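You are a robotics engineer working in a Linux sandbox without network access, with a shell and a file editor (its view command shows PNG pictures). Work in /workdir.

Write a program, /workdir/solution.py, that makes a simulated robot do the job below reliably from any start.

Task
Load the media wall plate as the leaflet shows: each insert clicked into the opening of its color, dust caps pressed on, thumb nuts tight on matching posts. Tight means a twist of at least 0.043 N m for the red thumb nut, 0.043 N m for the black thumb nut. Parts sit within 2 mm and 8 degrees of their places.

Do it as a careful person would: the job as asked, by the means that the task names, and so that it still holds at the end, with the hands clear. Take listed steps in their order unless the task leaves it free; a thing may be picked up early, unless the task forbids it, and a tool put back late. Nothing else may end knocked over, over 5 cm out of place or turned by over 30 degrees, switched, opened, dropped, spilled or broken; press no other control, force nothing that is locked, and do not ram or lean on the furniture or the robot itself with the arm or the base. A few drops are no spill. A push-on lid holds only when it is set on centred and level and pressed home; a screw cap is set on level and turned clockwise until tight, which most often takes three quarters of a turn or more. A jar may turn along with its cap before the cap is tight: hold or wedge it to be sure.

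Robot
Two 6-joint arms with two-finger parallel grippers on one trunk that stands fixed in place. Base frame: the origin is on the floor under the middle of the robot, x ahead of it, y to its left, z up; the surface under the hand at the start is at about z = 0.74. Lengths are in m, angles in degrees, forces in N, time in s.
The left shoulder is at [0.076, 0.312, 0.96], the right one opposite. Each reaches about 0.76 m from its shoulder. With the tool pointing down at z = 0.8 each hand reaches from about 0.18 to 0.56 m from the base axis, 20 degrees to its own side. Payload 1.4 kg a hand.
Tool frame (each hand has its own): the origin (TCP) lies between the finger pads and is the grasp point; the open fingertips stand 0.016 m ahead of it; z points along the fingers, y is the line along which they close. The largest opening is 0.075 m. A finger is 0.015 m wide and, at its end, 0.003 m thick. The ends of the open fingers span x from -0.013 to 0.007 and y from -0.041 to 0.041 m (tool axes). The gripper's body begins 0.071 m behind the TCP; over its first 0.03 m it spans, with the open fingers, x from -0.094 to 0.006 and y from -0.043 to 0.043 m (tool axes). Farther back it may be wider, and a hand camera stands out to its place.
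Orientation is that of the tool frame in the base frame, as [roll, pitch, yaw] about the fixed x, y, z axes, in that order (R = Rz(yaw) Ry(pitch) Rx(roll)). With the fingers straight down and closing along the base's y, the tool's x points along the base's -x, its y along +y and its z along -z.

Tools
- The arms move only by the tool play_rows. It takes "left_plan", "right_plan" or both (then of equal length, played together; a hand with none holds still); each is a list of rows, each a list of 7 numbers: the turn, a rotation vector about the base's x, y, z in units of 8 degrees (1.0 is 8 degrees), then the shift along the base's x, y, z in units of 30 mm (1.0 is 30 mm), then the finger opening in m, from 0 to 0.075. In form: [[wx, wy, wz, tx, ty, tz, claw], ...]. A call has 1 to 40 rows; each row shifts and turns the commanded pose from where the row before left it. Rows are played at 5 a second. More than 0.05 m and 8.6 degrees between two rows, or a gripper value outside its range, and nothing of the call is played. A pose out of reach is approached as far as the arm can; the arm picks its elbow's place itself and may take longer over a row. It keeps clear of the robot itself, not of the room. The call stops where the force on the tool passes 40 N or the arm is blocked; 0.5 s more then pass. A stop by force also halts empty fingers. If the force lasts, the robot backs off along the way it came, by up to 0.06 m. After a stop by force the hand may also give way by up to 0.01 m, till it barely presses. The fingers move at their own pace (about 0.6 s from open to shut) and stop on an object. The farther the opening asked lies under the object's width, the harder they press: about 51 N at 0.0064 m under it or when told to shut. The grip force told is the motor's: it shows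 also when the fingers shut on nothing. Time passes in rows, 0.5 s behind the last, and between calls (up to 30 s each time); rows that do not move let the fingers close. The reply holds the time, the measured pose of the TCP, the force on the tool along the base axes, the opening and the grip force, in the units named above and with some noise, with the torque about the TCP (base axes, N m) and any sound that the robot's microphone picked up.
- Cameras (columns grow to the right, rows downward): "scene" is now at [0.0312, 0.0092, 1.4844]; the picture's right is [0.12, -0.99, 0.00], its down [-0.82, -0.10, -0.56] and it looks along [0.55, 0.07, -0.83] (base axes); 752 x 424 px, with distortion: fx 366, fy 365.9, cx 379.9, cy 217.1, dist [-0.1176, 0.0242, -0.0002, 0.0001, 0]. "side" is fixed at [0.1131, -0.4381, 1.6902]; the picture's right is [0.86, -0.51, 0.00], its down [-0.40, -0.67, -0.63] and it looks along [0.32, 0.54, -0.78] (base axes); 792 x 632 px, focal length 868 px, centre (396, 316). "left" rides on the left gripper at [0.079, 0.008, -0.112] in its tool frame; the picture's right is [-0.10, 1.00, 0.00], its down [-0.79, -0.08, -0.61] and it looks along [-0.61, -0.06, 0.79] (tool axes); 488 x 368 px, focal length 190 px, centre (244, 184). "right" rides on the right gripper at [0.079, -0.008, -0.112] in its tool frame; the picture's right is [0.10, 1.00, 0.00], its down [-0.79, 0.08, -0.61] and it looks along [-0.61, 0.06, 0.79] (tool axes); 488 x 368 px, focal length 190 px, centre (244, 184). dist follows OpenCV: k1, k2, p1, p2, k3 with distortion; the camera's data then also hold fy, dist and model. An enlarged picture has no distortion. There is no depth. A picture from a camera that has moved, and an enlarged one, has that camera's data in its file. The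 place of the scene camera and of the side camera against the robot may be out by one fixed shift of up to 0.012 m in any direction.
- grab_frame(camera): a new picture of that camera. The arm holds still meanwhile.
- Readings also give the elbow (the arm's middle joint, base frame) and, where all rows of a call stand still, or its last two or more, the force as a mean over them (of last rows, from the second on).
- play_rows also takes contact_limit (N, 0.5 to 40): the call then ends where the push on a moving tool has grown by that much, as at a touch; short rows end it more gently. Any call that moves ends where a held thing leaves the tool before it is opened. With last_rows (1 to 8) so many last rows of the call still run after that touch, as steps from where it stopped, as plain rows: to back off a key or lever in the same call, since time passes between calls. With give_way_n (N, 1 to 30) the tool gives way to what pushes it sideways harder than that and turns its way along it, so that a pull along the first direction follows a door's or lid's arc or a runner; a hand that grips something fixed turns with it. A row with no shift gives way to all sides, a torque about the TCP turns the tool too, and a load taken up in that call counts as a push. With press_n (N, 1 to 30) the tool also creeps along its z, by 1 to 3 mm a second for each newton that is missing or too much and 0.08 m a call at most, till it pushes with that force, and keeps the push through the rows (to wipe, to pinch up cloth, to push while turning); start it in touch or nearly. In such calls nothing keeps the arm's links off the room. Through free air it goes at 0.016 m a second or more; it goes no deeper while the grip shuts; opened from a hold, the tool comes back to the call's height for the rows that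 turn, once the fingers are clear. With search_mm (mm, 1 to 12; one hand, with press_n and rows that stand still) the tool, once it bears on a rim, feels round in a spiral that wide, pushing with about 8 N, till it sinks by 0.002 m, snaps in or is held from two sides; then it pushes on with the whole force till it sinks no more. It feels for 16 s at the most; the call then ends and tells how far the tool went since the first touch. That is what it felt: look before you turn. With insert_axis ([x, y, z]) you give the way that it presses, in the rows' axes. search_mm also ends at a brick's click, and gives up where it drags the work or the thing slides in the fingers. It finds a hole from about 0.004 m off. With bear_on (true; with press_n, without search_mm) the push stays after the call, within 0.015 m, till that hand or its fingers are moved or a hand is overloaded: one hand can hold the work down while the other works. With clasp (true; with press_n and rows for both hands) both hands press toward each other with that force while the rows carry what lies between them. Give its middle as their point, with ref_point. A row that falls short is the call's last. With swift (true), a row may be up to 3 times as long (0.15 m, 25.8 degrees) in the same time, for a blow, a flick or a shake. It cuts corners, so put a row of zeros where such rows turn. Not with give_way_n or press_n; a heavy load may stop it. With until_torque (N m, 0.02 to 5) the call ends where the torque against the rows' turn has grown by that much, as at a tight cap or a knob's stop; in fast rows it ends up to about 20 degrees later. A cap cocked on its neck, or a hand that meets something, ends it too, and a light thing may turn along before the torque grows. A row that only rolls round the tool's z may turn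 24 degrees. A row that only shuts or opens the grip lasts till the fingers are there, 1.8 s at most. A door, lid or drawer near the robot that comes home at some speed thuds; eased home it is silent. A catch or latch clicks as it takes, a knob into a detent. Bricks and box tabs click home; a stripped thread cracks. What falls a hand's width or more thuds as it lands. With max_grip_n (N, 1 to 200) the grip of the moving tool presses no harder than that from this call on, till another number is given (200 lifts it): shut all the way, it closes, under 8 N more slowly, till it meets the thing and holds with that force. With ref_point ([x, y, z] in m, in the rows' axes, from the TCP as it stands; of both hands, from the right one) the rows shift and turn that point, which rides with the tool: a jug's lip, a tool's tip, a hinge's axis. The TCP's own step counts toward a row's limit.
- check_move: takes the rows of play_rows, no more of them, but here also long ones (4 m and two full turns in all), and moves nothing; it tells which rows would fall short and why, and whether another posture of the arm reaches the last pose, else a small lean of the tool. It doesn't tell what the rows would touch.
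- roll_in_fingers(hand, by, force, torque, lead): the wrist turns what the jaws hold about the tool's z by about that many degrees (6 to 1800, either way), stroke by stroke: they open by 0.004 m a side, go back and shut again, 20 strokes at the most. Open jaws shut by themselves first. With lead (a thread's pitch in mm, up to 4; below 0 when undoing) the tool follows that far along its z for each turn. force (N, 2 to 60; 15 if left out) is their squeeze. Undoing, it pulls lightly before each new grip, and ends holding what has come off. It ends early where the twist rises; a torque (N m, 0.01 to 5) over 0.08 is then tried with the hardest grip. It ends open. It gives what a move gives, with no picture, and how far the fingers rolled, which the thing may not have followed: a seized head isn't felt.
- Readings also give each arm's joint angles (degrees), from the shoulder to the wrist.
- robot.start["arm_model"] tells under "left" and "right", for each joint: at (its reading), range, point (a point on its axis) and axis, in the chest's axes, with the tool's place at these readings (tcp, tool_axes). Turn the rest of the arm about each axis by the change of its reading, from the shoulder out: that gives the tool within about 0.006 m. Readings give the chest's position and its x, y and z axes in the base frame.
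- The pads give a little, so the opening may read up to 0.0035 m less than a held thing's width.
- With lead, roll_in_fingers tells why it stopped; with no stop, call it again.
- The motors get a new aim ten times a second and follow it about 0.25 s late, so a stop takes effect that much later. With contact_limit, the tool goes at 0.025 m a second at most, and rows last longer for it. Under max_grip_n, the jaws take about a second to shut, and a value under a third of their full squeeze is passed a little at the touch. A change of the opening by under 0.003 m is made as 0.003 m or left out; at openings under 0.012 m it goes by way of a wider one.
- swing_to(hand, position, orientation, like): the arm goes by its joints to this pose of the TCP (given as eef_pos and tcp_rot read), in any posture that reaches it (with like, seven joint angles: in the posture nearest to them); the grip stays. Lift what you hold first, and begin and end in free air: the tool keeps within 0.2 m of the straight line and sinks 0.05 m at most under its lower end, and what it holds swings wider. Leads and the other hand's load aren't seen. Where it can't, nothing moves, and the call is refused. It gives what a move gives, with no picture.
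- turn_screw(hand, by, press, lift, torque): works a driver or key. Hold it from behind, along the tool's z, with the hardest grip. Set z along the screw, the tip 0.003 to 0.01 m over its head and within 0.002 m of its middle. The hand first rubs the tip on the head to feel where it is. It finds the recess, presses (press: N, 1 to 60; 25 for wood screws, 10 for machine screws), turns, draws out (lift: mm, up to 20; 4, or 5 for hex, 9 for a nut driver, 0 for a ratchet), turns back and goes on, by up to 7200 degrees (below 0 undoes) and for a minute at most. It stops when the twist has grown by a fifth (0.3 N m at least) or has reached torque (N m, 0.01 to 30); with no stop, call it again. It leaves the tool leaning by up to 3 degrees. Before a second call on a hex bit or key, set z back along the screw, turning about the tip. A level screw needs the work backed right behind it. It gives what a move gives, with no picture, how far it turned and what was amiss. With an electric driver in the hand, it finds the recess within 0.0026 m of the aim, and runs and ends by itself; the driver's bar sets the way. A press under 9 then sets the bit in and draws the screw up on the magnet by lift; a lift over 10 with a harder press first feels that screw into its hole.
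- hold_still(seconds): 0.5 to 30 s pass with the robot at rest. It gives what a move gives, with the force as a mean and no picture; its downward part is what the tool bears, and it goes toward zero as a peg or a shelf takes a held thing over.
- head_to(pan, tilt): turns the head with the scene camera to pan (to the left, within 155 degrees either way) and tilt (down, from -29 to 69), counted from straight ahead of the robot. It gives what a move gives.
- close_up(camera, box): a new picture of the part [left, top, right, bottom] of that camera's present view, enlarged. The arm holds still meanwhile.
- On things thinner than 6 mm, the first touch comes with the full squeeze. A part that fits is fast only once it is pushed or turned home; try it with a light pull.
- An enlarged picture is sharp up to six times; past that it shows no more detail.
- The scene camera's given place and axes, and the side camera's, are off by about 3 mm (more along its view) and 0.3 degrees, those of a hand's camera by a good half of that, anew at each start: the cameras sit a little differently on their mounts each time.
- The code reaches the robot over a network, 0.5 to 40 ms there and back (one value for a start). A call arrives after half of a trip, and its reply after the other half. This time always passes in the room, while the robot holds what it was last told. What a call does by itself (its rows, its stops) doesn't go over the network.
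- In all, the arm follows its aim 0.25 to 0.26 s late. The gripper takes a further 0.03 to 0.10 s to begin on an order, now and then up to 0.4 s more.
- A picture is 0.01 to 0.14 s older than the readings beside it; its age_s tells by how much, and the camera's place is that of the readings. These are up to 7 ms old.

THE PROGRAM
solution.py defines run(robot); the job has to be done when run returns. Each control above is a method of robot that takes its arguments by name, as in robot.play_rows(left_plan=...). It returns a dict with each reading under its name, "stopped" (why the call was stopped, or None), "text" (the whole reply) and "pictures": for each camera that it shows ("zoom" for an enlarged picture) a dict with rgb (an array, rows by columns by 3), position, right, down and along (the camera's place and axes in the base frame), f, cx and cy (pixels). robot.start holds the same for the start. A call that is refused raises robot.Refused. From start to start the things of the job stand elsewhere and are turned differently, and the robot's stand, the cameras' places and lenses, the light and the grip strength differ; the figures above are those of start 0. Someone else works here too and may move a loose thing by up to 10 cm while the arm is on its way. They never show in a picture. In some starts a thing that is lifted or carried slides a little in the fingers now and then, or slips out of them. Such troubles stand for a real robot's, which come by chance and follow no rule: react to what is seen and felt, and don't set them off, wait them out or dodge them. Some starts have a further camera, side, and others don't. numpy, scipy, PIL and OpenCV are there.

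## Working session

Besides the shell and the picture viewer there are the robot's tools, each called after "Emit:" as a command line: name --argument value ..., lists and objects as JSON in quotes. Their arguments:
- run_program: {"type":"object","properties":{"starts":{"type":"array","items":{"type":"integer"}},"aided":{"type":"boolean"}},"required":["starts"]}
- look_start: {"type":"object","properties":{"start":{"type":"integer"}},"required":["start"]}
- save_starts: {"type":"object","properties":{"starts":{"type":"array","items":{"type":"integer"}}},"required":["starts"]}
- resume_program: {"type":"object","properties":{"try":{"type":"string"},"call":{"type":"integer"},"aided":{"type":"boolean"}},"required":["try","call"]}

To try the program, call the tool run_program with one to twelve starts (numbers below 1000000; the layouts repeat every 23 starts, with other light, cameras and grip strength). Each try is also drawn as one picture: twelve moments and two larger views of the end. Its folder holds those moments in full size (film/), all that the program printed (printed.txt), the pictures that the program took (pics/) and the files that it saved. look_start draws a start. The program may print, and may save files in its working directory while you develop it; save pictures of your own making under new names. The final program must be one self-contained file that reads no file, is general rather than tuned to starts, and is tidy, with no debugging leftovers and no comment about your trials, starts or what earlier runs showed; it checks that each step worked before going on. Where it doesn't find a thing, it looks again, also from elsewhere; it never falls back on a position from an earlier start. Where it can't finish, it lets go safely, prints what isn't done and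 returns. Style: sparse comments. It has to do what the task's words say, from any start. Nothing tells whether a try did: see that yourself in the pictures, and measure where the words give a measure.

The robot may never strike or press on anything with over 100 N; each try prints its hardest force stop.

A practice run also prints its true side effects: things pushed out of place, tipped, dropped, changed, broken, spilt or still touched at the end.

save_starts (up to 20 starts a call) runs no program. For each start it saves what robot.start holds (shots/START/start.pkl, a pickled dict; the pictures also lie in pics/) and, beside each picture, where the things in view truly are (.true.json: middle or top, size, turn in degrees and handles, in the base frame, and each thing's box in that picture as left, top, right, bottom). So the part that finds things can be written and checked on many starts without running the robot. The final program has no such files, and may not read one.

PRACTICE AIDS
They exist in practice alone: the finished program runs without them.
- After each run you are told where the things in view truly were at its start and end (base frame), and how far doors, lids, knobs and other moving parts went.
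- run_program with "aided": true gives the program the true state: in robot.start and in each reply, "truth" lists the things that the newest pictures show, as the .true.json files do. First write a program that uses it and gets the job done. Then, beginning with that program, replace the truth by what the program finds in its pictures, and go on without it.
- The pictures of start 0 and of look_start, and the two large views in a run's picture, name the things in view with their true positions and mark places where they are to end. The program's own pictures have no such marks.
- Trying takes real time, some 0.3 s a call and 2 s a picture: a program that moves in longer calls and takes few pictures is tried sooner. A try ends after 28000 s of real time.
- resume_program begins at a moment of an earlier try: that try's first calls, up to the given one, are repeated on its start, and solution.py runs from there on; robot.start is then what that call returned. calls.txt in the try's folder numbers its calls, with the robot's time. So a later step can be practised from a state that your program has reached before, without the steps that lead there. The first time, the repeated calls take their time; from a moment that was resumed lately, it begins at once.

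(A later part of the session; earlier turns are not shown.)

```bash
cd /workdir && cat src/h_job.py
```

```text
# ---------------------------------------------------------------- the job

HEAD_POSES = ((0, 55), (12, 48), (-12, 48))
TILES = [(x, y, 0.75) for x in (0.58, 0.36) for y in (0.35, 0.03, -0.29)]
CALIBRATION = (((-0.08, 0.1, 0.16), -70, 10), ((-0.04, 0.05, 0.12), -20, 25), ((-0.08, 0, 0.13), 15, 20),
               ((-0.15, 0.03, 0.09), -10, 50), ((-0.03, 0.2, 0.11), -45, 25))
PUSHES = (10, 14, 17, 20, 23, 26, 29, 32, 36, 42)
NUT_OPENING, TIGHT = 0.033, 0.115
SETBACKS = (0.0007, -0.001, 0.0024, -0.0028, 0.0014, -0.0002, 0.0038)
MOST_STEPS, MOST_TROUBLES, MOST_SECONDS = 32, 12, 12000


def across(T):
    """The way up from a grasp that keeps the part between the fingers."""
    return unit(Z - T[2, 1] * T[:3, 1])


class Job:
    def __init__(self, robot):
        self.robot, self.world, self.rng = robot, World(), np.random.default_rng(0)
        self.arms = [Arm(robot, hand) for hand in HANDS]
        self.lens, self.scene_camera, self.head_poses = None, None, itertools.cycle(HEAD_POSES)
        JOB.append(self)  #dbg

    # ------------------------------------------------------------ moving

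    def travel(self, arm, T):
        """Move up, across and down to T, no higher than need be."""
        for other in self.arms:
            if other is not arm:
                self.park(other)
        arm.parked, others = False, self.world.others(arm.part)
        points, margins = hand_points(round(1000 * arm.gap), round(1000 * max(arm.gap, arm.claw)))
        if arm.part:
            points = np.vstack([points, apply(arm.held, arm.part.model.at[::6])])
        cloud = points, np.r_[margins, np.zeros(len(points) - len(margins))] + 0.008

        def above(S, floor):
            return raised(S, max(0, floor - apply(S, points)[:, 2].min()))

        home = tool_pose((0.35, 0.25 * arm.side, 0.92), 0, 10)
        for floor, via in ((0, []), (0.775, []), (0.8, []), (0.835, []), (0.87, []), (0.87, [home])):
            stops, path = [arm.joints(above(S, floor)) for S in (arm.tool(), *via, T)], []
            for a, b in zip(stops, stops[1:]):
                steps = np.linspace(0, np.pi, 3 + int(np.abs(b - a).max() / 5))
                path += [above(arm.tool(a + (b - a) * (1 - np.cos(s)) / 2), floor) for s in steps]
            if room(np.array(path), cloud, others).min() > 1:
                break
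        if path[0][2, 3] > arm.tool()[2, 3] + 0.002:
            arm.line(path[0], 0.02, still=0)
        if not arm.in_step:
            arm.swing(arm.q)
        arm.follow(arm.joints(path[1:]))
        if path[-1][2, 3] > T[2, 3] + 0.002:
            arm.line(T, 0.02)
        if np.abs(arm.q - arm.joints(T)).max() > 4:
            arm.in_step = False
            say('short', arm.q, arm.joints(T))  #dbg
            raise Trouble('the arm fell short')

    def park(self, arm):
        if not arm.parked:
            T = tool_pose((0.2, 0.47 * arm.side, 0.97), 50 * arm.side, 0)
            arm.claw = OPEN
            if self.world.holder is not None:
                self.travel(arm, T)
            arm.swing(arm.joints(T))
            arm.parked = True

    # ------------------------------------------------------------ seeing

    def scene(self, point, width, white=(255, 255, 255)):
        return View(zoom(self.robot, 'scene', self.lens, camera_of(self.lens), point, width), self.scene_camera, white)

    def survey(self):
        """Find the holder, the boards, the leaflet and all loose parts with the head's camera."""
        world = self.world
        for arm in self.arms:
            self.park(arm)
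        if world.holder is None:
            pan, tilt = next(self.head_poses)
            self.robot.head_to(pan=pan, tilt=tilt)
            self.lens = self.robot.grab_frame(camera='scene')['pictures']['scene']
            self.scene_camera = camera_of(self.lens)
        overview = self.scene((0.62, 0.03, 0.76), 1.15)
        found = world.scan(overview, world.holder_model, PLATE_TOP, (0.45, 0.6), 1)
        if not found:
            raise Trouble('the wall plate was not found')
        T, close = found[0], self.scene(found[0][:3, 3], 0.32)
        for reach in (10, 4):
            T = fit([close], world.holder_model, T, spread_of((0.3, 0.3, 3), 15 if world.holder is None else np.array([9, 9, 0.3])), (), reach)
        if world.holder is None:
            world.read_labels(close, T)
            overview.camera = self.scene_camera = raised(self.scene_camera, PLATE_TOP - T[2, 3])
        white = world.white(close, T)
        world.move_holder(pose(rot(Z, np.degrees(np.arctan2(T[1, 0], T[0, 0]))), (*T[:2, 3], PLATE_TOP)))
        near = [p.last_seen - 0.07 * X for p in world.parts if not p.seated and p.last_seen is not None and p.last_seen[0] < 0.42]
        tiles = [self.scene(point, 0.4, white) for point in TILES + near]
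        world.boards = [fit(tiles, world.board_model, T, spread_of((0.1, 0.1, 2), np.array([4, 4, 0.5])), (), 6)
                        for T in world.scan(overview, world.board_model, BOARD_TOP, (0.45, 0.6), 2)]
        world.leaflet = next(iter(world.scan(overview, world.leaflet_model, TABLE, (0.72,), 1)), world.leaflet)
        world.find_parts(tiles, [part for part in world.parts if not part.seated])
        log_survey(self)  #dbg

    def calibrate(self, arm):
        """Learn the arm's errors from how its camera sees the plate."""
        world, sightings, whites = self.world, [], []
        for offset, yaw, tilt in CALIBRATION:
            point = world.holder[:3, 3]
            T = tool_pose(point + np.array(offset) * [1, arm.side, 1], yaw * arm.side, tilt)
            poses = np.array([shifted(T, np.array([-0.6, 0.8 * arm.side, 0]) * back) for back in np.arange(0, 0.25, 0.01)])
            self.travel(arm, poses[np.maximum(strain(arm, poses), 0.1).argmin()])
            if not sightings:
                arm.find_fingers()
            view = arm.look(point, 0.29)
            score, T = locate(view, world.holder_model, world.holder, 100, spread_of(5, 20), arm.body(), (-4, 0, 4), (0.9, 0.95, 1, 1.05, 1.1))
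            say('cal', arm.hand, round(score, 2), gap_of(world.holder, T))  #dbg
            if score > 0.45:
                sightings.append((arm.q, world.holder @ inv(T) @ view.camera))
                whites.append(world.white(view, T))
                arm.calibrate(sightings)
        if len(sightings) < 3:
            raise Trouble(f'the {arm.hand} camera did not find the plate')
        arm.white = np.median(whites, axis=0)
        say('   offsets', arm.offsets, arm.base * 1000, 'residual', arm.residual, 'white', arm.white)  #dbg

    def vantage(self, arm, point, like=None, axis=None):
        """Bring the hand's camera to where it has a clear view of a point and what is round it. Tells whether it could."""
        T = np.array([tool_pose(point, yaw, tilt) @ pose(None, (0.004, 0, -back))
                      for yaw in range(-180, 180, 15) for tilt in range(-30, 45, 10) for back in (0.05, 0.07, 0.09)])
        T = T[strain(arm, T) < NEVER]
        points, margins = hand_points(75, 75)
        T = T[room(T, (points, margins + 0.012), self.world.others()) > 1]
        if not len(T):
            return False
        eyes = T[:, :3, :3] @ EYE + T[:, :3, 3]
        sight = eyes - point
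        distance = np.linalg.norm(sight, axis=1)
        ring = point + 0.012 * np.array([0 * X, X, Y, -X, -Y])
        cost = strain(arm, T) + 2 * np.mean([~in_sight(eyes, p, self.world.fixtures()) for p in ring], axis=0)
        cost += ((np.degrees(np.arcsin(sight[:, 2] / distance)) - 52) / 30) ** 2 + 5 * distance + 0.15 * self.rng.random(len(T))
        if like is not None:
            cost += 0.25 * np.linalg.norm(T[:, :3, :3] - like[:3, :3], axis=(1, 2))
        if axis is not None:
            cost += 4 * np.maximum(0.55 - np.abs(sight @ axis) / distance, 0)
        arm.claw = OPEN
        self.travel(arm, T[cost.argmin()])
        return True

    def registered(self, arm, point):
        """A wide view from the hand, its camera put right by the holder or else a board that it shows."""
        view, world, anchored = arm.look(point, 0.22), self.world, False
        for i, (model, T) in enumerate([(world.holder_model, world.holder)] + [(world.board_model, T) for T in world.boards]):
            others = [o for o in world.others() if o[1] is not T] + arm.body()
            if len(view.outline(model, T, others)[0]) > 0.12 * len(model.at):
                origin = pose(None, point)
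                group = Group([(model, T)], origin)
                spread = spread_of((0.1, 0.1, 2), np.array([4, 4, 0.5])) if anchored else spread_of((0.7, 0.7, 2), 4)
                score, seen = locate(view, group, origin, 0.012 * view.scale(point), spread, others)
                say('   register', i, round(score, 2), gap_of(origin, seen)); show(view, [(group, seen)], 'register', others)  #dbg
                if score < 0.3:
                    raise Trouble('things are not where they stood')
                if anchored:
                    world.boards[i - 1] = seen @ inv(origin) @ T
                else:
                    view.camera, anchored = origin @ inv(seen) @ view.camera, True
        return view

    def inspect(self, arm, part, like=None):
        """See from close by how the part lies."""
        world, point, sure = self.world, part.middle(), False
        if self.vantage(arm, point, like, None if part.is_insert else part.pose[:3, 2]):
            wide = self.registered(arm, point)
            correction = wide.camera @ inv(arm.tool() @ arm.mount)
            view = arm.look(point, 0.1)
            view.camera = correction @ view.camera
            found = world.recognise(view, part, point, arm.body(), slack=0.004)
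            show(view, [(part.model, T) for _, T in found[:1]], 'inspect', world.others(part) + arm.body())  #dbg
            evidence, T = max(found, key=lambda f: f[0] + 3.5 * (f[1][:3, 2] @ part.pose[:3, 2]) ** 2, default=(0, None))
            sure = world.credible(view, part, evidence, T, arm.body())
            if not sure:
                view, (evidence, T) = wide, world.search([wide], part, arm.body())
                sure = world.credible(view, part, evidence, T, arm.body())
            say('   inspect', [round(e) for e, _ in found[:5]], round(evidence), sure, T is not None and gap_of(part.pose, T), T is not None and versus_truth(self, part, T))  #dbg
        if not sure:
            part.not_at.append(point)
            raise Trouble('it is not where it was seen')
        part.odds = np.clip(part.odds, -40, 40) * round(T[:3, 2] @ part.pose[:3, 2])
        part.odds += 100 * part.is_nut * (world.started(part, T) - world.started(part, T @ part.flip))
        part.weigh_ends(view, T, world.others(part) + arm.body())
        if not part.is_insert: say('   odds %.0f' % part.odds)  #dbg
        part.pose = world.settled(part, part.likelier(T))
        part.last_seen = part.middle()

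    def find(self, part):
        """Look for a part with the head's camera, then with the hands' cameras behind and beside things."""
        world, part.odds = self.world, 0.0
        self.survey()
        hideouts = [apply(T, (x, 0.075, -0.004)) for T in world.boards for x in (-0.055, 0.055)]
        hideouts += [apply(world.holder, p) for p in ((-0.06, 0.1, -0.03), (0.06, 0.1, -0.03), (0.125, 0, -0.03), (-0.125, 0, -0.03), (0, 0, 0.01))]
        kin = [p.middle() for p in world.parts if p.pose is not None and (p.is_nut or p.has_rods) == (part.is_nut or part.has_rods) and not p.seated]
        near = np.mean(kin or hideouts, axis=0) if part.last_seen is None else part.last_seen
        for point in sorted(hideouts + [near], key=lambda p: np.linalg.norm(p - near)):
            arm = self.nearer(point)
            if part.pose is None and self.vantage(arm, point):
                evidence, T = world.search([self.registered(arm, point)], part, arm.body())
                say('   sweep', 1000 * point, round(evidence))  #dbg
                part.pose = world.settled(part, T) if evidence > 30 else None
        if part.pose is None:
            part.not_at, part.lost = [], True
            raise Trouble('it was not found')

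    def nearer(self, point):
        return self.arms[int(point[1] < 0)]

    def sight(self, arm, part, T, reach, spread, others=(), trust=1.0):
        """The part's pose as the hand's camera sees it. Its distance, which a picture tells poorly, is trusted only in part."""
        middle, others = part.middle(T), [*others, *arm.body()]
        view = arm.look(middle, 2.7 * (part.model.radius + min(reach, 0.014)))
        found = [locate(view, part.model, T, r * view.scale(middle), spread, others) for r in (reach, reach / 2, reach / 4)]
        evidence, score, seen = max(((view.evidence(part.model, H, others), s, H) for s, H in found), key=lambda f: f[0])
        part.weigh_ends(view, seen, others)
        ray = unit(part.middle(seen) - view.eye)
        say('   sight', round(score, 2), round(evidence), '' if part.is_insert else 'odds %.0f' % part.odds, gap_of(pose(arm.tool()[:3, :3], middle), pose(seen[:3, :3] @ T[:3, :3].T @ arm.tool()[:3, :3], part.middle(seen))), 'depth %.1f' % (1000 * (part.middle(seen) - middle) @ ray)); show(view, [(part.model, seen)], 'sight', others)  #dbg
        if score < 0.22 or score < 0.33 and evidence < 15:
            raise Trouble('it is not where it should be')
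        trust *= 0.7 if part.is_insert else 0.15 if part.is_nut and abs(ray @ T[:3, 2]) > 0.85 else 0.4
        return shifted(seen, (trust - 1) * ((part.middle(seen) - middle) @ ray) * ray)

    def sight_held(self, arm, others=()):
        part, T = arm.part, arm.tool() @ arm.held
        axes = np.kron(np.eye(2), arm.tool()[:3, :3])
        spread = axes @ spread_of((0.7, 2, 0.7), np.array([2, 1, 2])) @ axes.T
        sunk = part.has_rods and others and apply(T, part.model.points)[:, 2].min() < others[0][1][2, 3] + 0.001
        seen = self.sight(arm, part, T, 0.006, spread, others, 0 if sunk else 1)
        arm.held = inv(arm.tool()) @ seen

    def sight_holder(self, arm, T, point, reach=0.005):
        """The holder's pose as the hand's camera sees it, T being the expected one."""
        world, origin = self.world, pose(None, point)
        seated = [(p.model, T @ inv(world.holder) @ p.pose) for p in world.parts if p.seated]
        group = Group([(world.holder_model, T), *seated], origin)
        others = arm.body() + ([(arm.part.model, arm.tool() @ arm.held)] if arm.part else [])
        view = arm.look(point - 0.01 * Z, 0.19)
        ray, spread = unit(point - view.eye), spread_of(0.7, 2)
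        if ray[2] > -0.22:  # Seen edge-on, the plate does not show its distance.
            spread[3:, 3:] -= 0.999 * spread[3, 3] * np.outer(ray, ray)
        for far in (reach, 0.025):
            score, seen = locate(view, group, origin, far * view.scale(point), spread, others, drag=0.2 / far ** 2)
            say('   holder', round(score, 2), gap_of(origin, seen)); show(view, [(group, seen)], 'holder', others)  #dbg
< truncated lines 253-347 >
...       return [(world.holder_model, holder)] + [(p.model, holder @ inv(world.holder) @ p.pose) for p in world.parts if p.seated]

    def height_over(self, arm, holder, place):
        """How far the held part stands over its seat, and the holder's pose."""
        if arm.clicked:
            return 0, holder
        holder = self.sight_holder(arm, holder, (holder @ place)[:3, 3])
        self.sight_held(arm, self.on_holder(holder))
        say('   over seat', gap_of(holder @ place, arm.tool() @ arm.held), arm.force, truth_of(self, arm.part))  #dbg
        off = (inv(holder @ place) @ arm.tool() @ arm.held)[:3, 3]
        return off[2] if np.linalg.norm(off[:2]) < 0.005 else max(off[2], arm.part.rim), holder

    def lower(self, arm, holder, place, height, enough, within, setback):
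        """Lower the held part past the height at which it meets an edge. Gives its height over the seat, and the holder's pose."""
        part = arm.part
        holder, over = self.align(arm, holder, place, height, within, setback)
        arm.rock(-over - 0.004, (arm.tool() @ arm.held)[:3, 3])
        over, holder = self.height_over(arm, holder, place)
        if over < enough - 0.001 and not part.is_nut:
            return over, holder
        point = apply(arm.tool() @ arm.held, -height * part.is_insert * Z)
        arm.stir(point, 0.3 if part.is_cap else 0.5, max(over - enough, 0) + 0.002, 10 if part.is_insert and over < part.rim - 0.0005 else 6)
        return self.height_over(arm, holder, place)

    def set_in(self, arm, seat):
        """Set the held part in as far as it goes without force. Gives its height over the seat, and the holder's pose."""
        part, holder = arm.part, self.world.holder
        place, tip = inv(holder) @ seat, max(part.rim, -part.model.low[2])
        T = seat @ inv(arm.held)
        self.travel(arm, raised(T, max(tip + 0.03, PLATE_TOP + 0.055 - apply(T, EYE)[2])))
        part.last_seen = part.middle(seat)
        holder, over = self.sight_holder(arm, holder, seat[:3, 3], 0.012), 1
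        for setback in SETBACKS:
            say('   attempt', 1000 * setback, round(arm.reply['t']))  #dbg
            if part.has_rods and over > tip - 0.004:
                over, holder = self.lower(arm, holder, place, tip - 0.002, tip - 0.001, 0.0012, 0)
            if not part.has_rods or part.entered < over < tip - 0.002:
                over, holder = self.lower(arm, holder, place, part.rim - 0.0005, part.entered, 0.0005, setback - 0.001 * part.is_nut)
            if over < part.entered:
                return over, holder
        raise Trouble('it did not go in')

    def can_press(self, arm):
        """Whether the wrist can bear a push in this grip, and the fingertips stay off the plate."""
        lowest = apply(inv(arm.held), hand_model(round(1000 * arm.gap)).points)[:, 2].min()
        say('   can press: lever %.0f lowest %.1f' % (1000 * lever(arm.tool()), 1000 * lowest))  #dbg
        return lever(arm.tool()) < LONGEST_LEVER + 0.01 and (arm.part.is_cap or lowest > 0.001)

    def press(self, arm, holder, place):
        """Push the held part down, harder each time, till it clicks. Gives its height over the seat."""
        part, q = arm.part, arm.q
        rest, point = q + arm.lag.mean(0), part.middle(arm.tool() @ arm.held)
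        arm.grip(0, 200 if part.is_insert else 20)
        for i, force in enumerate(PUSHES):
            if arm.clicked or arm.gap < 0.005:
                break
            low, top = (rest + arm.load(q, point, rot(Z, 140 * i) @ X * (i > 1) - f * Z) for f in (4, force))
            with contextlib.suppress(Trouble):
                arm.play([low, (low + top) / 2, top, top, low, low], swift=True)
            say('   push', force, arm.clicked, gap_of(holder @ place, arm.tool() @ arm.held), arm.force)  #dbg
        arm.play([arm.q] * 2)
        part.presses += 1
        over = self.height_over(arm, holder, place)[0]
        part.seated = over < 0.0005 and part.presses > 3
        return over

    def widest_sweep(self, part):
        """The arm and the tool poses of the widest clockwise sweep round a nut on its post."""
        centre, others, found = apply(self.world.seat(part), 0.0095 * Z), self.world.others(part), []
        for arm, tilt in itertools.product(self.arms, range(25, 56, 5)):
            T = np.array([tool_pose(centre, yaw, tilt) @ pose(None, -PAD + [-0.002, 0, 0.0015]) for yaw in range(150, -151, -5)])
            q, _, joint = arm.solve(T)
            good = (q[:, 2] > STRETCHED + 3) & (joint > 8) & (room(T, hand_points(15, 32), others) > 1.3)
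            for free, run in itertools.groupby(range(len(T)), good.__getitem__):
                run = list(run)
                if free and len(run) > 5:
                    spare = max(len(run) - 22, 0) // 2
                    found.append((min(len(run), 22) - 0.006 * tilt ** 2, arm, T[run[spare:len(run) - spare]]))
        if not found:
            raise Trouble('there is no room to turn it')
        return max(found, key=lambda f: f[0])[1:]

    def nut_height(self, arm, part, holder, place):
        """How far the nut stands over its seat, and the holder's pose."""
        holder = self.sight_holder(arm, holder, (holder @ place)[:3, 3])
        seat, others = holder @ place, self.on_holder(holder) + arm.body()
        view = arm.look(part.middle(seat), 0.06)
        fits = [fit([view], part.model, raised(seat, h), spread_of(0.7, np.array([0.4, 0.4, 2])), others, 10) for h in (0, 0.002, 0.004, 0.006)]
        evidence, T = max(((view.evidence(part.model, T, others), T) for T in fits), key=lambda f: f[0])
        say('   nut', round(evidence), gap_of(seat, T), truth_of(self, part)); show(view, [(part.model, T)], 'nut', others)  #dbg
        if evidence < 15:
            raise Trouble('it is not on its post')
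        return (inv(seat) @ T)[2, 3], holder

    def stroke(self, arm, sweep, legs, squeeze):
        """Grip the nut, turn it along the sweep till it stops, and let go. Gives the twists read on the way, and the steps made."""
        axis, twists, steps = apply(sweep[0], PAD), [], 0
        log = [1000 * (apply(arm.tool(), PAD) - axis)]  #dbg
        with contextlib.suppress(Trouble):
            arm.grip(0, squeeze)
            for leg in np.array_split(arm.joints(sweep[1:]), legs):
                if 0.012 < arm.gap < 0.0165 and max(twists, default=0) < 1.5 * TIGHT:
                    arm.follow([q + arm.load(q, axis, -Z) for q in leg], learn=False)
                    steps += len(leg)
                    twists += [arm.torque[2]] * (0.012 < arm.gap < 0.0165)
                    log.append(1000 * (apply(arm.tool(), PAD) - apply(sweep[steps], PAD)))  #dbg
        say('   stroke', squeeze, np.round(100 * np.array(twists)), 'gap %.1f' % (1000 * arm.gap), *log, round(arm.reply['t']))  #dbg
        arm.claw = NUT_OPENING
        arm.play([arm.aim, arm.q])
        if not arm.in_step:
            self.travel(arm, raised(sweep[steps], 0.03))
            arm.line(sweep[steps], 0.008)
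        return twists, steps

    def screw(self, part):
        """Turn a nut that sits on its post, stroke by stroke, till it is down and bears the twist at which the fingers slip."""
        world, seen = self.world, []
        arm, tools = self.widest_sweep(part)
        place, seat, steps = inv(world.holder) @ world.seat(part), world.seat(part)[:3, 3], len(tools) - 1
        say('   strokes', arm.hand, desc(tools[0]), desc(tools[-1]), arm.lag.ravel())  #dbg
        arm.claw = NUT_OPENING
        for i in (0, steps // 2, steps):  # The arm's error changes along the sweep.
            self.travel(arm, raised(tools[i], 0.03))
            seen.append(self.sight_holder(arm, world.holder, seat, 0.012))
        holder, errors = seen[0], np.array([(T @ place - seen[0] @ place)[:3, 3] for T in seen])
        tools[:, :3, 3] += np.vander(np.linspace(0, 1, len(tools)), 3) @ np.polyfit((0, 0.5, 1), errors, 2)
        heights, twists, trim, squeeze, tight = [0.006], [], np.zeros(3), 18, False
        for stroke in range(1600 // len(tools)):
            offset = (holder @ place)[:3, 3] - seat + 0.7 * max(heights[-1], 0) * Z
            if stroke == 0:
                arm.line(shifted(tools[-1], offset), 0.008)
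            arm.follow(arm.joints([shifted(T, offset + trim) for T in tools[steps::-1]]), still=3, learn=False)
            trim -= 0.6 * (apply(arm.tool(), PAD) - apply(tools[0], PAD) - offset)
            if np.abs(trim).max() > 0.009:
                arm.in_step = False
                break
            if stroke % 4 == 0 or tight:
                over, holder = self.nut_height(arm, part, holder, place)
                heights.append(over)
                if tight and over < 0.0012:
                    part.seated, part.pose = True, world.seat(part)
                    break
                if len(heights) > 5 and over > max(heights[-5] - 0.0008, 0.002):
                    raise Trouble('it does not run on its thread')
                squeeze = 18 if over > 0.002 else min(max(30, squeeze + 8 * (over < 0.001)), 60)
            offset = (holder @ place)[:3, 3] - seat + 0.7 * max(heights[-1], 0) * Z
            sweep = [shifted(T, offset) for T in tools]
            if np.linalg.norm(apply(arm.tool(), PAD) - apply(sweep[0], PAD)) < 0.003:
                felt, steps = self.stroke(arm, sweep, 1 if heights[-1] > 0.002 else 3, squeeze)
                twists += felt
                tight = len(twists) > 4 and np.median(twists[-5:]) > TIGHT
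            else:
                say('   stroke 0 [] skipped', 1000 * (apply(arm.tool(), PAD) - apply(sweep[0], PAD)), 1000 * trim)  #dbg
                steps = 0
            if steps < 5:
                steps = 5
                arm.follow(arm.joints(sweep[1:6]), still=0, learn=False)
        self.lift(arm, 0.04)

    def step(self, part, shunned):
        """Bring the part one move nearer to being mounted."""
        world = self.world
        if part.pose is None:
            self.find(part)
        elif part.is_nut and world.started(part, part.pose):
            return self.screw(part)
        planner = Planner(world, self.arms, part)
        grasp = planner.grasp(shunned)
        if grasp:
            self.inspect(grasp.arm, part, part.pose @ grasp.tool)
        else:
            self.inspect(self.nearer(part.middle()), part)
        started = world.started(part, part.pose)
        if started and part.is_nut:
            return self.screw(part)
        grasp = (planner.grasp(shunned) if started or len(shunned) < 3 else None) or planner.pinch(self.rng, shunned)
        if grasp is None:
            raise Trouble('the fingers cannot get at it')
        arm = grasp.arm
        say('   grasp', arm.hand, desc(part.pose @ grasp.tool), 'w %.1f spare %.0f cost %.2f' % (1000 * grasp.width, 1000 * grasp.spare, grasp.cost), 'exact' if grasp.exact else planner.pinched, 'started' * started)  #dbg
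        shunned.append(part.pose @ grasp.tool)
        self.take(part, grasp._replace(tool=raised(grasp.tool, 0.001 * started)))
        if started and grasp.exact:
            holder = self.sight_holder(arm, world.holder, part.middle(), 0.01)
            over = self.press(arm, holder, inv(world.holder) @ world.seat(part))
            if over < 0.003:
                return self.release(arm, raised(world.seat(part), over))
        self.lift(arm)
        self.sight_held(arm)
        arm.held = part.likelier(arm.held)
        shunned.clear()
        T, is_seat = planner.destination(arm, arm.held, arm.gap, grasp.exact)
        say('   to', desc(T @ inv(arm.held)), 1000 * part.middle(T), is_seat)  #dbg
        if not is_seat:
            return self.put_down(arm, T)
        over, holder = self.set_in(arm, T)
        if not (part.is_nut or arm.clicked) and self.can_press(arm):
            over = self.press(arm, holder, inv(world.holder) @ T)
        if over > part.entered:
            raise Trouble('it did not go in')
        self.release(arm, raised(T, over))

    def recover(self):
        """After trouble: leave what is held on the table, and get the hands clear."""
        for arm in self.arms:
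            try:
                if arm.part:
                    arm.rest()
                    arm.part.last_seen = np.r_[apply(arm.tool(), PAD)[:2], TABLE + 0.01]
                if arm.part and arm.gap > 0.003 and not arm.clicked:
                    self.lift(arm)
                    self.put_down(arm, Planner(self.world, self.arms, arm.part).destination(arm, arm.held, arm.gap, False)[0])
                elif not arm.parked:
                    if arm.part and arm.clicked:
                        arm.part.seated = True
                    arm.part = None
                    arm.grip(max(arm.claw, arm.gap + 0.011))
                    self.lift(arm, 0.04)
            except MISHAPS:
                say('   RECOVERY FAILED', traceback.format_exc()[-300:].strip())  #dbg
                arm.part = None

    def mount(self, part):
        """Work on a part till it is seated, or there has been too much trouble."""
        shunned, troubles = [], 0
        for _ in range(MOST_STEPS):
            if self.robot.hold_still(seconds=0.5)['t'] > MOST_SECONDS:
                raise Trouble('time has run out')
            say(part.name, round(max(a.reply['t'] for a in self.arms)))  #dbg
            try:
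                self.step(part, shunned)
            except MISHAPS as trouble:
                say('   TROUBLE', trouble, '' if isinstance(trouble, Trouble) else traceback.format_exc())  #dbg
                troubles, part.trouble = troubles + 1, trouble
                if troubles % 3 == 0 and part.pose is not None:
                    part.not_at.append(part.middle())
                self.recover()
                part.pose = self.world.seat(part) if part.seated else None
            if part.seated or troubles == MOST_TROUBLES:
                return

    def insist(self, step, *arguments):
        """Do a step, and anew after trouble."""
        for _ in range(2):
            try:
                return step(*arguments)
            except MISHAPS:
                say('   TROUBLE', traceback.format_exc()[-80:].strip())  #dbg
                self.recover()
        step(*arguments)

    def work(self):
        self.insist(self.survey)
        for arm in self.arms:
            self.insist(self.calibrate, arm)
        for part in self.world.parts:
            if skip(self, part): continue  #dbg
            if part.is_due():
                self.mount(part)


def run(robot):
    job, reason = Job(robot), 'what it goes on is missing'
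    try:
        job.work()
    except MISHAPS as trouble:
        reason = trouble
    for arm in job.arms:
        with contextlib.suppress(*MISHAPS):
            job.insist(job.park, arm)
    for part in job.world.parts:
        if not part.seated:
            print(f'Not done: {part.name} ({part.trouble or reason}).')
    if all(part.seated for part in job.world.parts):
        print('The wall plate is loaded.')
```

```bash
cd /workdir && cat src/g_plan.py; cat dev/t_lost.py; ls -la /tmp/w92.pkl
```

```text
# ---------------------------------------------------------------- planning

NEVER = 1e6
LEANS = {0: 0.0, -1: 0.1, 1: 0.1, -2: 0.4, 2: 0.4}
SPOTS = [(x, y) for x in (0.39, 0.32) for y in (0, -0.1, 0.1, -0.2, 0.2, -0.3, 0.3)]
LONGEST_LEVER = 0.08
Grasp = collections.namedtuple('Grasp', 'cost arm tool width spare exact')


def tool_pose(point, yaw, tilt):
    """The tool heading this way, its fingers tilted forward from straight down."""
    return pose(rot(Z, yaw) @ DOWN @ rot(Y, -tilt), point)


def lever(T):
    """How far the fingertips stand to the side of the wrist."""
    return np.linalg.norm(T[..., :2, :3] @ (PAD + [HAND_OFF, 0, HAND]), axis=-1)


def room(T, cloud, others):
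    """For each tool pose, the least distance of the cloud from all things, in units of the margin that it needs."""
    points, margins = cloud
    placed = points @ T[:, :3, :3].transpose(0, 2, 1) + T[:, None, :3, 3]
    least = ((placed[..., 2] - TABLE) / margins).min(1)
    free = least > -1
    least[free] = np.minimum(least[free], (clearance(placed[free], others + [(TRUNK, np.eye(4))], 0.025) / margins).min(1))
    return least


def strain(arm, T):
    """The cost of the arm's postures in these tool poses and a little above them."""
    q, reach, joint = arm.solve(np.array([T, raised(T, 0.04)]))
    reach, joint = reach.min(0), joint.min(0)
    cost = 1.5 * np.clip(1 - reach / 0.04, 0, 1) ** 2 + 0.5 * np.clip(1 - joint / 16, 0, 1) ** 2 + 0.15 * ((q[0, ..., 4] - 90) / 45) ** 2
    return np.where((reach > 0.008) & (joint > 4), cost, NEVER)


def crowding(free, least):
    return np.where(free > least, 0.6 / np.maximum(free, 0.5) ** 2, NEVER)


def purchase(model, G):
    """For tool poses in the model's frame: where the two fingers meet it, and the area (mm²) that they hold between them."""
    x, z = np.meshgrid(np.arange(-20, 9, 1.8), np.arange(17.7, -4, -1.8))
    depth = np.minimum(np.minimum(16.5 - z, 6.5 - x), 0.7 * (x - np.interp(-z, -FINGER[:, 0], FINGER[:, 1])))
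    pad, depth = np.c_[x[depth > -1.3], 0 * x[depth > -1.3], z[depth > -1.3]] / 1000, depth[depth > -1.3]
    points = pad @ G[:, :3, :3].transpose(0, 2, 1) + G[:, None, :3, 3]
    low, high = np.ones(points.shape[:2]), -np.ones(points.shape[:2])
    for solid in model.solids:
        enter, leave = solid.pierced(points, G[:, None, :3, 1], -1, 1)
        low, high = np.where(leave > enter, np.minimum(low, enter), low), np.where(leave > enter, np.maximum(high, leave), high)
    width = high.max(1) - low.min(1)
    area = (np.exp((high - low - width[:, None]) / 0.001) * (high > low) * (depth > 1)).sum(1) * 1.8 ** 2
    return low.min(1), high.max(1), area


class Planner:
    """Finds the cheapest way to bring a part to its seat, setting it down on the table to grip it anew where needed."""

    def __init__(self, world, arms, part):
        self.world, self.arms, self.part, self.others = world, arms, part, world.others(part)
        grips = part.grips()
        self.widths = [np.abs(axis) @ (part.model.high - part.model.low) for axis, _, _ in grips]
        self.grasps = [np.array([pose(rot(axis, a) @ np.c_[np.roll(axis, 2) * axis.sum(), axis, np.roll(axis, 1)], point) @ pose(None, -pad)
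                                 for a in range(0, 360, 10)]) for axis, point, pad in grips]
        spots = sorted(SPOTS, key=lambda s: -clearance(np.array([[*s, TABLE + 0.005]]), self.others, 0.045)[0])
        self.spots = spots[:3] + [s for s in spots[3:] if clearance(np.array([[*s, TABLE + 0.005]]), self.others, 0.05)[0] > 0.045]
        self.stages = np.array([part.resting(R, *spot, TABLE) for spot in self.spots for rest in part.rests for R in part.turns(rest, 30)])
        self.to_go, self.holding = self.values()

    def costs(self, poses, grasps, width, spare=0.005, slope=0.1, fine=True, least=1.0, care=1.0):
        """The cost of each grasp, by arm, pose of the part, spin that leaves the part the same, and grasp."""
        T = poses[:, None, None] @ self.part.spins[:, None] @ grasps
        cost = np.full((len(self.arms), *T.shape[:3]), NEVER)
        level = (np.abs(T[..., 2, 1]) < slope) & (T[..., 2, 2] < -0.3)
        T = T[level]
        postures = np.array([strain(arm, T) for arm in self.arms])
        reached, free = postures.min(0) < NEVER, np.zeros(len(T))
        free[reached] = room(T[reached], hand_points(round(1000 * width), round(1000 * (width + 2 * spare)), fine), self.others)
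        cost[:, level] = care * postures + crowding(free, least) + 0.3 * np.abs(T[:, 2, 1])
        return cost

    def seat_costs(self, grasps, width, least):
        seat = self.world.seat(self.part)
        reach = lever(seat @ grasps)
        pressing = 0 if self.part.is_nut else 2 * np.minimum(reach, LONGEST_LEVER) + 0.6 * (reach > LONGEST_LEVER)
        edge_on = np.interp(apply(seat, grasps[:, :3, :3] @ EYE + grasps[:, :3, 3])[:, 2] - PLATE_TOP, (0.02, 0.08), (0.5, 0))
        return self.costs(seat[None], grasps, width, 0.004, 0.25, least=least, care=3)[:, 0] + pressing + edge_on

    def values(self):
        """The cost still to come for the part lying in each staging pose, and for the part held in each grasp."""
        ways = list(zip(self.grasps, self.widths))
        seat = np.stack([self.seat_costs(*way, 1.0).min(1) for way in ways], 1)
        take = np.stack([self.costs(self.stages, *way, fine=False).min(2) for way in ways], 2)
        leave = np.min([np.roll(take, k, -1) + cost for k, cost in LEANS.items()], axis=0)
        holding = seat
        for _ in range(4):
            to_go = 1 + (take + holding[:, None]).min((0, 2, 3))
            holding = np.minimum(seat, (leave + to_go[:, None, None]).min(1))
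        return to_go, holding

    def doubt(self, tools, shunned):
        """What speaks against these tool poses: a part that the camera can't see, or a likeness to ones that failed."""
        eyes = tools[..., :3, :3] @ EYE + tools[..., :3, 3] + 0.03 * Z
        cost = 0.6 * ~in_sight(eyes.reshape(-1, 3), self.part.middle(), self.others).reshape(eyes.shape[:-1])
        return cost + sum(within(np.linalg.norm(tools[..., :3, :3] - T[:3, :3], axis=(-2, -1)), 0, 0.2, 0.3) for T in shunned)

    def grasp(self, shunned):
        """The best way to take the part squarely where it lies."""
        part, found = self.part, []
        for (spare, extra), (i, grasps) in itertools.product(((0.005, 0), (0.003, 0.4)), enumerate(self.grasps)):
            cost = self.costs(part.pose[None], grasps, self.widths[i], spare, 0.7)[:, 0] + self.holding[:, None, i]
            cost += self.doubt(part.pose @ part.spins[:, None] @ grasps, shunned) + extra
            arm, spin, a = np.unravel_index(cost.argmin(), cost.shape)
            found.append(Grasp(cost.min(), self.arms[arm], part.spins[spin] @ grasps[a], self.widths[i], spare, True))
        best = min(found, key=lambda g: g.cost)
        return best if best.cost < NEVER else None

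    def pinch(self, rng, shunned):
        """Any hold that gets the part out of a tight corner."""
        part, model, spare, count = self.part, self.part.model, 0.003, 30000
        i = rng.integers(len(model.spot), size=count)
        y = model.spot_normal[i] + rng.normal(0, 0.2, (count, 3)) * rng.random((count, 1))
        z = np.cross(y, np.cross(-part.pose[2, :3] + rng.normal(0, 0.5, (count, 3)), y))
        R = np.stack([np.cross(y, z), y, z], -1)
        G = np.tile(np.eye(4), (count, 1, 1))
        G[:, :3, :3] = R / np.linalg.norm(R, axis=1, keepdims=True)
        G[:, :3, 3] = model.spot[i] + rng.normal(0, 0.001, (count, 3)) - G[:, :3, :3] @ PAD
        T = part.pose @ G
        G = G[(np.min([strain(arm, T) for arm in self.arms], 0) < NEVER) & (np.abs(T[:, 2, 1]) < 0.5) & (T[:, 2, 2] < -0.5)][:6000]
        low, high, area = purchase(model, G)
        G[:, :3, 3] += G[:, :3, 1] * (low + high)[:, None] / 2
        G, widths, area = G[area > 0.5], np.round(1000 * (high - low))[area > 0.5], area[area > 0.5]
        if not len(G):
            return None
        T, free = part.pose @ G, np.zeros(len(G))
        for width in set(widths):
            free[widths == width] = room(T[widths == width], hand_points(width, width + 2000 * spare), self.others)
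        cost = np.array([strain(arm, T) for arm in self.arms]) + crowding(free, -2) + 3 * np.maximum(1 - free, 0)
        cost += 4 / np.sqrt(area) + self.doubt(T, shunned) + (widths < 8)
        arm, k = np.unravel_index(cost.argmin(), cost.shape)
        self.pinched = area[k], free[k]  #dbg
        return Grasp(cost.min(), self.arms[arm], G[k], widths[k] / 1000, spare, False) if cost.min() < NEVER else None

    def destination(self, arm, held, width, may_seat):
        """Where to bring the part that sits so in the tool frame: its pose, and whether that is its seat."""
        part, n, grasp = self.part, self.arms.index(arm), inv(held)
        cost = self.seat_costs(grasp[None], width, 0.2)[n, :, 0] + NEVER * (not may_seat)
        best = cost.min() - 0.5, self.world.seat(part) @ part.spins[cost.argmin()], True
        for k, extra in LEANS.items():
            lean = pose(rot(grasp[:3, 1], 10 * k), part.model.middle) @ pose(None, -part.model.middle)
            cost = self.costs(self.stages, (lean @ grasp)[None], width, slope=0.55, fine=False, least=-0.3)[n, ..., 0]
            cost += extra + np.minimum(self.to_go, 20)[:, None]
            stage, spin = np.unravel_index(cost.argmin(), cost.shape)
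            if cost.min() < best[0]:
                T = self.stages[stage] @ part.spins[spin] @ lean
                best = cost.min(), part.resting(T[:3, :3], *part.middle(T)[:2], TABLE), False
        if best[0] < NEVER / 2:
            return best[1:]
        R = (arm.tool() @ held)[:3, :3]
        anyhow = np.array([part.resting(rot(Z, yaw) @ R, *spot, TABLE) for spot in self.spots for yaw in range(0, 360, 30)])
        return anyhow[(strain(arm, anyhow @ grasp) + np.linalg.norm(anyhow[:, :3, :3] - R, axis=(1, 2)) / 10).argmin()], False
import sys; sys.path.insert(0, 'dev')
from u import *
D = 'runs/035_start92/pics/'
def pic(n):
    p = json.load(open(f'{D}{n}_zoom.json')); p['rgb'] = cv2.imread(f'{D}{n}_zoom.png')[..., ::-1].copy(); return p
w = World(); cam = camera_of(pic(1349)); over = View(pic(1349), cam)
T = w.scan(over, w.holder_model, PLATE_TOP, (0.45, 0.6), 1)[0]; close = View(pic(1350), cam)
for reach in (10, 4): T = fit([close], w.holder_model, T, spread_of((0.3, 0.3, 3), 15), (), reach)
for p, i in zip(w.parts[:6], (0, 3, 1, 4, 2, 5)): p.place = pose(None, np.r_[OPENINGS[i], 0] / 1000)
over.camera = cam = raised(cam, PLATE_TOP - T[2, 3]); white = w.white(close, T) if 0 else w.white(View(pic(1350), camera_of(pic(1350))), T)
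for p in w.parts[:9]: p.seated = True
w.move_holder(pose(rot(Z, np.degrees(np.arctan2(T[1, 0], T[0, 0]))), (*T[:2, 3], PLATE_TOP)))
tiles = [View(pic(n), cam, white) for n in range(1351, 1357)]
w.boards = [fit(tiles, w.board_model, T, spread_of((0.1, 0.1, 2), np.array([4, 4, 0.5])), (), 6) for T in w.scan(over, w.board_model, BOARD_TOP, (0.45, 0.6), 2)]
w.leaflet = w.scan(over, w.leaflet_model, TABLE, (0.72,), 1)[0]
nut = w.parts[9]; shift = w.holder[:3, 3] - [0.55, 0.063, 0.78]; true = np.array([0.546, -0.032, 0.757]) + shift; nut.last_seen = true + [0, 0.02, -0.007]
ims = []
for nut.lost in (False, True):
    e, T = w.search(tiles, nut)
    print('scene lost', nut.lost, round(e), T is not None and (np.round(1000 * (nut.middle(w.settled(nut, T)) - true), 1), round(between(T[:3, 2], Z))))
    for n in (1359, 1370, 1383, 1364, 1390, 1393, 1401, 1408):
        v = View(pic(n), shifted(camera_of(pic(n)), shift), (200, 200, 195), True)
        s, H = locate(v, w.holder_model, w.holder, 100, spread_of(5, 20), (), (-4, 0, 4), (0.9, 0.95, 1, 1.05, 1.1))
        if s > 0.3: v.camera = w.holder @ inv(H) @ v.camera
        tool = v.camera @ inv(pose(np.array([[-0.10, 1, 0], [-0.79, -0.08, -0.61], [-0.61, -0.06, 0.79]]).T if n in (1364, 1390, 1393, 1401) else np.array([[0.10, 1, 0], [-0.79, 0.08, -0.61], [-0.61, 0.06, 0.79]]).T, (0.079, 0.008 if n in (1364, 1390, 1393, 1401) else -0.008, -0.112)))
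        body = [(hand_model(75), tool)]
        e, T = w.search([v], nut, body)
        print('  ', n, round(s, 2), round(e), T is not None and (np.round(1000 * (nut.middle(T) - true), 1), round(between(T[:3, 2], Z)), w.credible(v, nut, e, T, body)))
pickle.dump((w.holder, w.boards, w.leaflet, true), open('/tmp/w92.pkl', 'wb'))
-rw-r--r-- 1 agent agent 819 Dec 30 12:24 /tmp/w92.pkl
```

```bash
cd /workdir && sed -n 250,350p src/h_job.py; cat dev/dbg.py; cat mk.sh
```

```text
        for far in (reach, 0.025):
            score, seen = locate(view, group, origin, far * view.scale(point), spread, others, drag=0.2 / far ** 2)
            say('   holder', round(score, 2), gap_of(origin, seen)); show(view, [(group, seen)], 'holder', others)  #dbg
            if score > 0.35:
                return seen @ inv(origin) @ T
        raise Trouble('the plate is not where it stood')

    # ------------------------------------------------------------ taking and leaving

    def take(self, part, grasp):
        arm, G, T = grasp.arm, grasp.tool, part.pose
        up, others = across(T @ G), self.world.others(part)
        arm.claw = min(OPEN, grasp.width + 2 * grasp.spare + 0.001)
        self.travel(arm, shifted(T @ G, 0.03 * up))
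        for height, reach in ((0.014, 0.02), (0.003, 0.005), (0, 0.003)):
            camera = arm.tool() @ arm.mount
            if in_sight(apply(T, part.model.spot), camera[:3, 3], others).mean() > 0.3:
                seen = self.sight(arm, part, T, reach, spread_of((0.7, 0.7, 2), 3), others)
            else:
                seen = camera @ inv(self.registered(arm, part.middle()).camera) @ part.pose
            others, T = [(model, shifted(S, part.middle(seen) - part.middle(T))) for model, S in others], seen
            goal = shifted(T @ G, height * up)
            if height:
                arm.line(goal, 0.005, learn=height > 0.01)
            arm.settle(goal, apply(goal, PAD), 0.0008, 0.002 if height else 0.0008, 2, 2)
        arm.settle(goal, apply(goal, PAD), 0.0035, 0.0035, 6, 3)
        miss = gap_of(goal @ pose(None, PAD), arm.tool() @ pose(None, PAD))
        if np.linalg.norm(miss[3:]) > 8:
            raise Trouble('the fingers did not get round it')
        arm.grip(0, 15 if not (part.is_insert and grasp.exact) else 200 if grasp.width < 0.025 else 25)
        say('   gripped', miss, 'gap %.1f of %.1f' % (1000 * arm.gap, 1000 * grasp.width), arm.force)  #dbg
        if arm.gap < 0.4 * grasp.width:
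            raise Trouble('the fingers missed it')
        arm.part, arm.clicked = part, False
        arm.held = pose(None, PAD) @ twist(np.r_[np.radians(-miss[:3]), -miss[3:] / 1000] * [0, 1, 0, 1, 0, 1]) @ pose(None, -PAD) @ inv(G)

    def lift(self, arm, height=0.03):
        arm.line(raised(arm.tool(), height), 0.007, learn=False)

    def release(self, arm, T):
        """Let go of the held part, which stands at T. A part that was held askew may click home only now."""
        part, arm.part = arm.part, None
        part.pose, part.last_seen = T, part.middle(T)
        try:
            arm.grip(arm.gap + 0.011)
            arm.line(shifted(arm.tool(), 0.035 * across(arm.tool())), 0.008, learn=False)
        finally:
            part.seated |= arm.clicked
            self.world.move_holder(self.world.holder)

    def put_down(self, arm, T):
        goal = T @ inv(arm.held)
        self.travel(arm, raised(goal, 0.02))
        arm.line(raised(goal, -0.002), 0.005, learn=False)
        say('   put', gap_of(goal, arm.tool()), arm.force)  #dbg
        self.release(arm, arm.tool() @ arm.held)

    # ------------------------------------------------------------ mounting

    def has_room(self, arm, T, holder):
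        """Whether the gripper's body can come down to T."""
        points, margins = hand_points(round(1000 * arm.gap), round(1000 * arm.gap))
        way, body = np.array([raised(T, height) for height in (0, 0.01, 0.02, 0.03)]), margins > 0.003
        return room(way, (points[body], margins[body]), self.on_holder(holder)).min() > 0.5

    def align(self, arm, holder, place, height, within, setback):
        """Bring the held part over its place on the holder, so that the shoulder lowers it to this height dead on."""
        part = arm.part
        tip = -height * Z if part.is_insert else 0 * Z
        offset = height * Z - setback * arm.skid((holder @ place)[:3, 3])
        for turn in range(7):
            goal = shifted(holder @ place, offset)
            if not self.has_room(arm, goal @ inv(arm.held), holder):
                raise Trouble('it has turned too far in the fingers')
            point = apply(goal, tip)
            up = (0.003 + 2 * within) * arm.arc(point)
            short = (point + up - apply(arm.tool() @ arm.held, tip))[2]
            if short > 0.002:
                arm.rock(short, point)
            elif turn == 0:
                arm.line(shifted(goal, up + 0.001 * Z) @ inv(arm.held), 0.005, learn=False)
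            arm.settle(shifted(goal, up) @ inv(arm.held), point + up, 0.8 * within, 0.002, 1.5)
            arm.brace(point)
            holder = self.sight_holder(arm, holder, point)
            if turn < 2:
                self.sight_held(arm, self.on_holder(holder))
            error = apply(arm.tool() @ arm.held, tip) - apply(shifted(holder @ place, offset), tip)
            miss = np.linalg.norm(error - error[2] * arm.arc(point))
            say('   align', 1000 * (error - error[2] * arm.arc(point)), 'over %.1f' % (1000 * error[2]), gap_of(holder @ place, arm.tool() @ arm.held)[:3], arm.force, truth_of(self, arm.part))  #dbg
            if miss < within * (1 + 0.2 * turn) and abs(error[2] - up[2]) < 0.0035:
                break
        if miss > 0.006 or abs(error[2] - up[2]) > 0.01:
            raise Trouble('the arm does not settle over its place')
        return holder, error[2]

    def on_holder(self, holder):
        world = self.world
        return [(world.holder_model, holder)] + [(p.model, holder @ inv(world.holder) @ p.pose) for p in world.parts if p.seated]

    def height_over(self, arm, holder, place):
        """How far the held part stands over its seat, and the holder's pose."""

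import pickle, time, traceback
np.set_printoptions(precision=1, suppress=True, linewidth=220)
OUT = open('out.txt', 'w'); COUNT = [0]; SHOTS = []
def say(*a): print(*a, file=OUT, flush=True)
def show(view, items, name, others=()):
    im = np.ascontiguousarray(view.rgb[..., ::-1]).copy()
    for model, T in items:
        for p in view.outline(model, T, others)[1]: cv2.circle(im, tuple(np.round(p * 8).astype(int)), 5, (0, 255, 0), -1, cv2.LINE_AA, 3)
    COUNT[0] += 1; cv2.putText(im, str(COUNT[0]), (3, 22), 0, 0.8, (0, 255, 255), 2); cv2.imwrite(f'v{COUNT[0]:03d}_{name}.jpg', im); OUT.write(f'#{COUNT[0]}')
    pickle.dump((cv2.imencode('.png', view.rgb)[1], view.f, view.centre, view.camera, view.white, [T for _, T in items], [T for _, T in others], state()), open(f'v{COUNT[0]:03d}.pkl', 'wb'))
JOB = []; CAP = 5000; STIR_LOOK = False
def state():
    w = JOB[0].world
    return dict(holder=w.holder, boards=list(w.boards), leaflet=w.leaflet, poses=[p.pose for p in w.parts], seated=[p.seated for p in w.parts], truth=TRUTH.get('last'), shift=TRUTH.get('shift'),
                arms=[(a.q, a.tool(), a.gap, a.part and w.parts.index(a.part), a.held) for a in JOB[0].arms])
def check_time(r):
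    if r['t'] > CAP: raise RuntimeError('time cap')
    return r['t']
def extra(r):
    return [l[:150] for l in map(str.strip, r['text'].split('\n')) if l and 'stops so far' not in l[:14] and not l.startswith(('left', 'right', 'chest', 'head', 't:', 'truth', 'stops so far')) and not (l.startswith('played') and 'stop' not in l and 'short' not in l)]
def desc(T):
    R = T[:3, :3]; yaw = np.degrees(np.arctan2(-R[0, 1], R[1, 1])); d = rot(Z, -yaw) @ R[:, 2]
    return '%d/%d/%d' % (round(yaw), round(np.degrees(np.arctan2(d[0], -d[2]))), round(np.degrees(np.arcsin(R[2, 1]))))
TRUTH = {}
def fresh_truth(job, camera='scene'):
    if 'truth' not in job.robot.start and not TRUTH.get('on'): return []
    return job.robot.grab_frame(camera=camera).get('truth', [])
def versus_truth(job, part, T, truth=None):
    ts = [t for t in (truth if truth is not None else TRUTH.get('last', [])) if t['name'] == part.name]
    if not ts or 'shift' not in TRUTH: return ''
    c = part.middle(T) - TRUTH['shift']; t = min(ts, key=lambda t: np.linalg.norm(c - t['centre']))
    return 'err %s tilt %.0f/%.0f' % (1000 * (c - t['centre']), between(T[:3, 2], Z), t['tilt'])
def truth_of(job, part):
    ts = [t for t in TRUTH.get('last', []) if t['name'] == part.name]
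    if not ts or 'shift' not in TRUTH: return ''
    c = part.middle(job.world.seat(part)) - TRUTH['shift']; t = min(ts, key=lambda t: np.linalg.norm(c - t['centre']))
    return 'true %s tilt %.0f' % (1000 * (t['centre'] - c) @ job.world.holder[:3, :3], t['tilt'])
def log_survey(job):
    w = job.world; truth = fresh_truth(job); hs = [t for t in truth if 'holder' in t['name']]
    if hs: TRUTH['shift'] = w.holder[:3, 3] - [*hs[0]['centre'][:2], .78]
    say('survey holder', 1000 * w.holder[:3, 3], 'boards', *[1000 * b[:2, 3] for b in w.boards], 'leaflet', w.leaflet is not None)
    for p in w.parts:
        e = '' if p.pose is None else versus_truth(job, p, p.pose, truth)
        if not p.seated and (p.pose is None or COUNT[0] == 0): say('    ', p.name, p.pose is not None and ('%s tilt %.0f' % (np.round(1000 * p.middle()), between(p.pose[:3, 2], Z)), e))
ONLY = None
def skip(job, part): return ONLY is not None and job.world.parts.index(part) not in ONLY
_zoom = zoom
def zoom(robot, *a):
    class Spy:
        def close_up(self, **k):
            r = robot.close_up(**k)
            if 'truth' in r: TRUTH['last'] = r['truth']
            return r
    return _zoom(Spy(), *a)
_run = run
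def run(robot):
    t0 = time.time()
    try: _run(robot)
    except Exception: say(traceback.format_exc()); print(traceback.format_exc()[-300:])
    say('END', 'real %.0f' % (time.time() - t0), 'cpu %.0f' % time.process_time())
#!/bin/bash
# ./mk.sh final | ./mk.sh [python lines to append]
cd /workdir
if [ "$1" = final ]; then cat src/[a-i]_*.py | grep -v '#dbg' > solution.py; else cat src/[a-i]_*.py dev/dbg.py > solution.py; echo "$@" >> solution.py; fi
python3 -m py_compile solution.py && echo built
```

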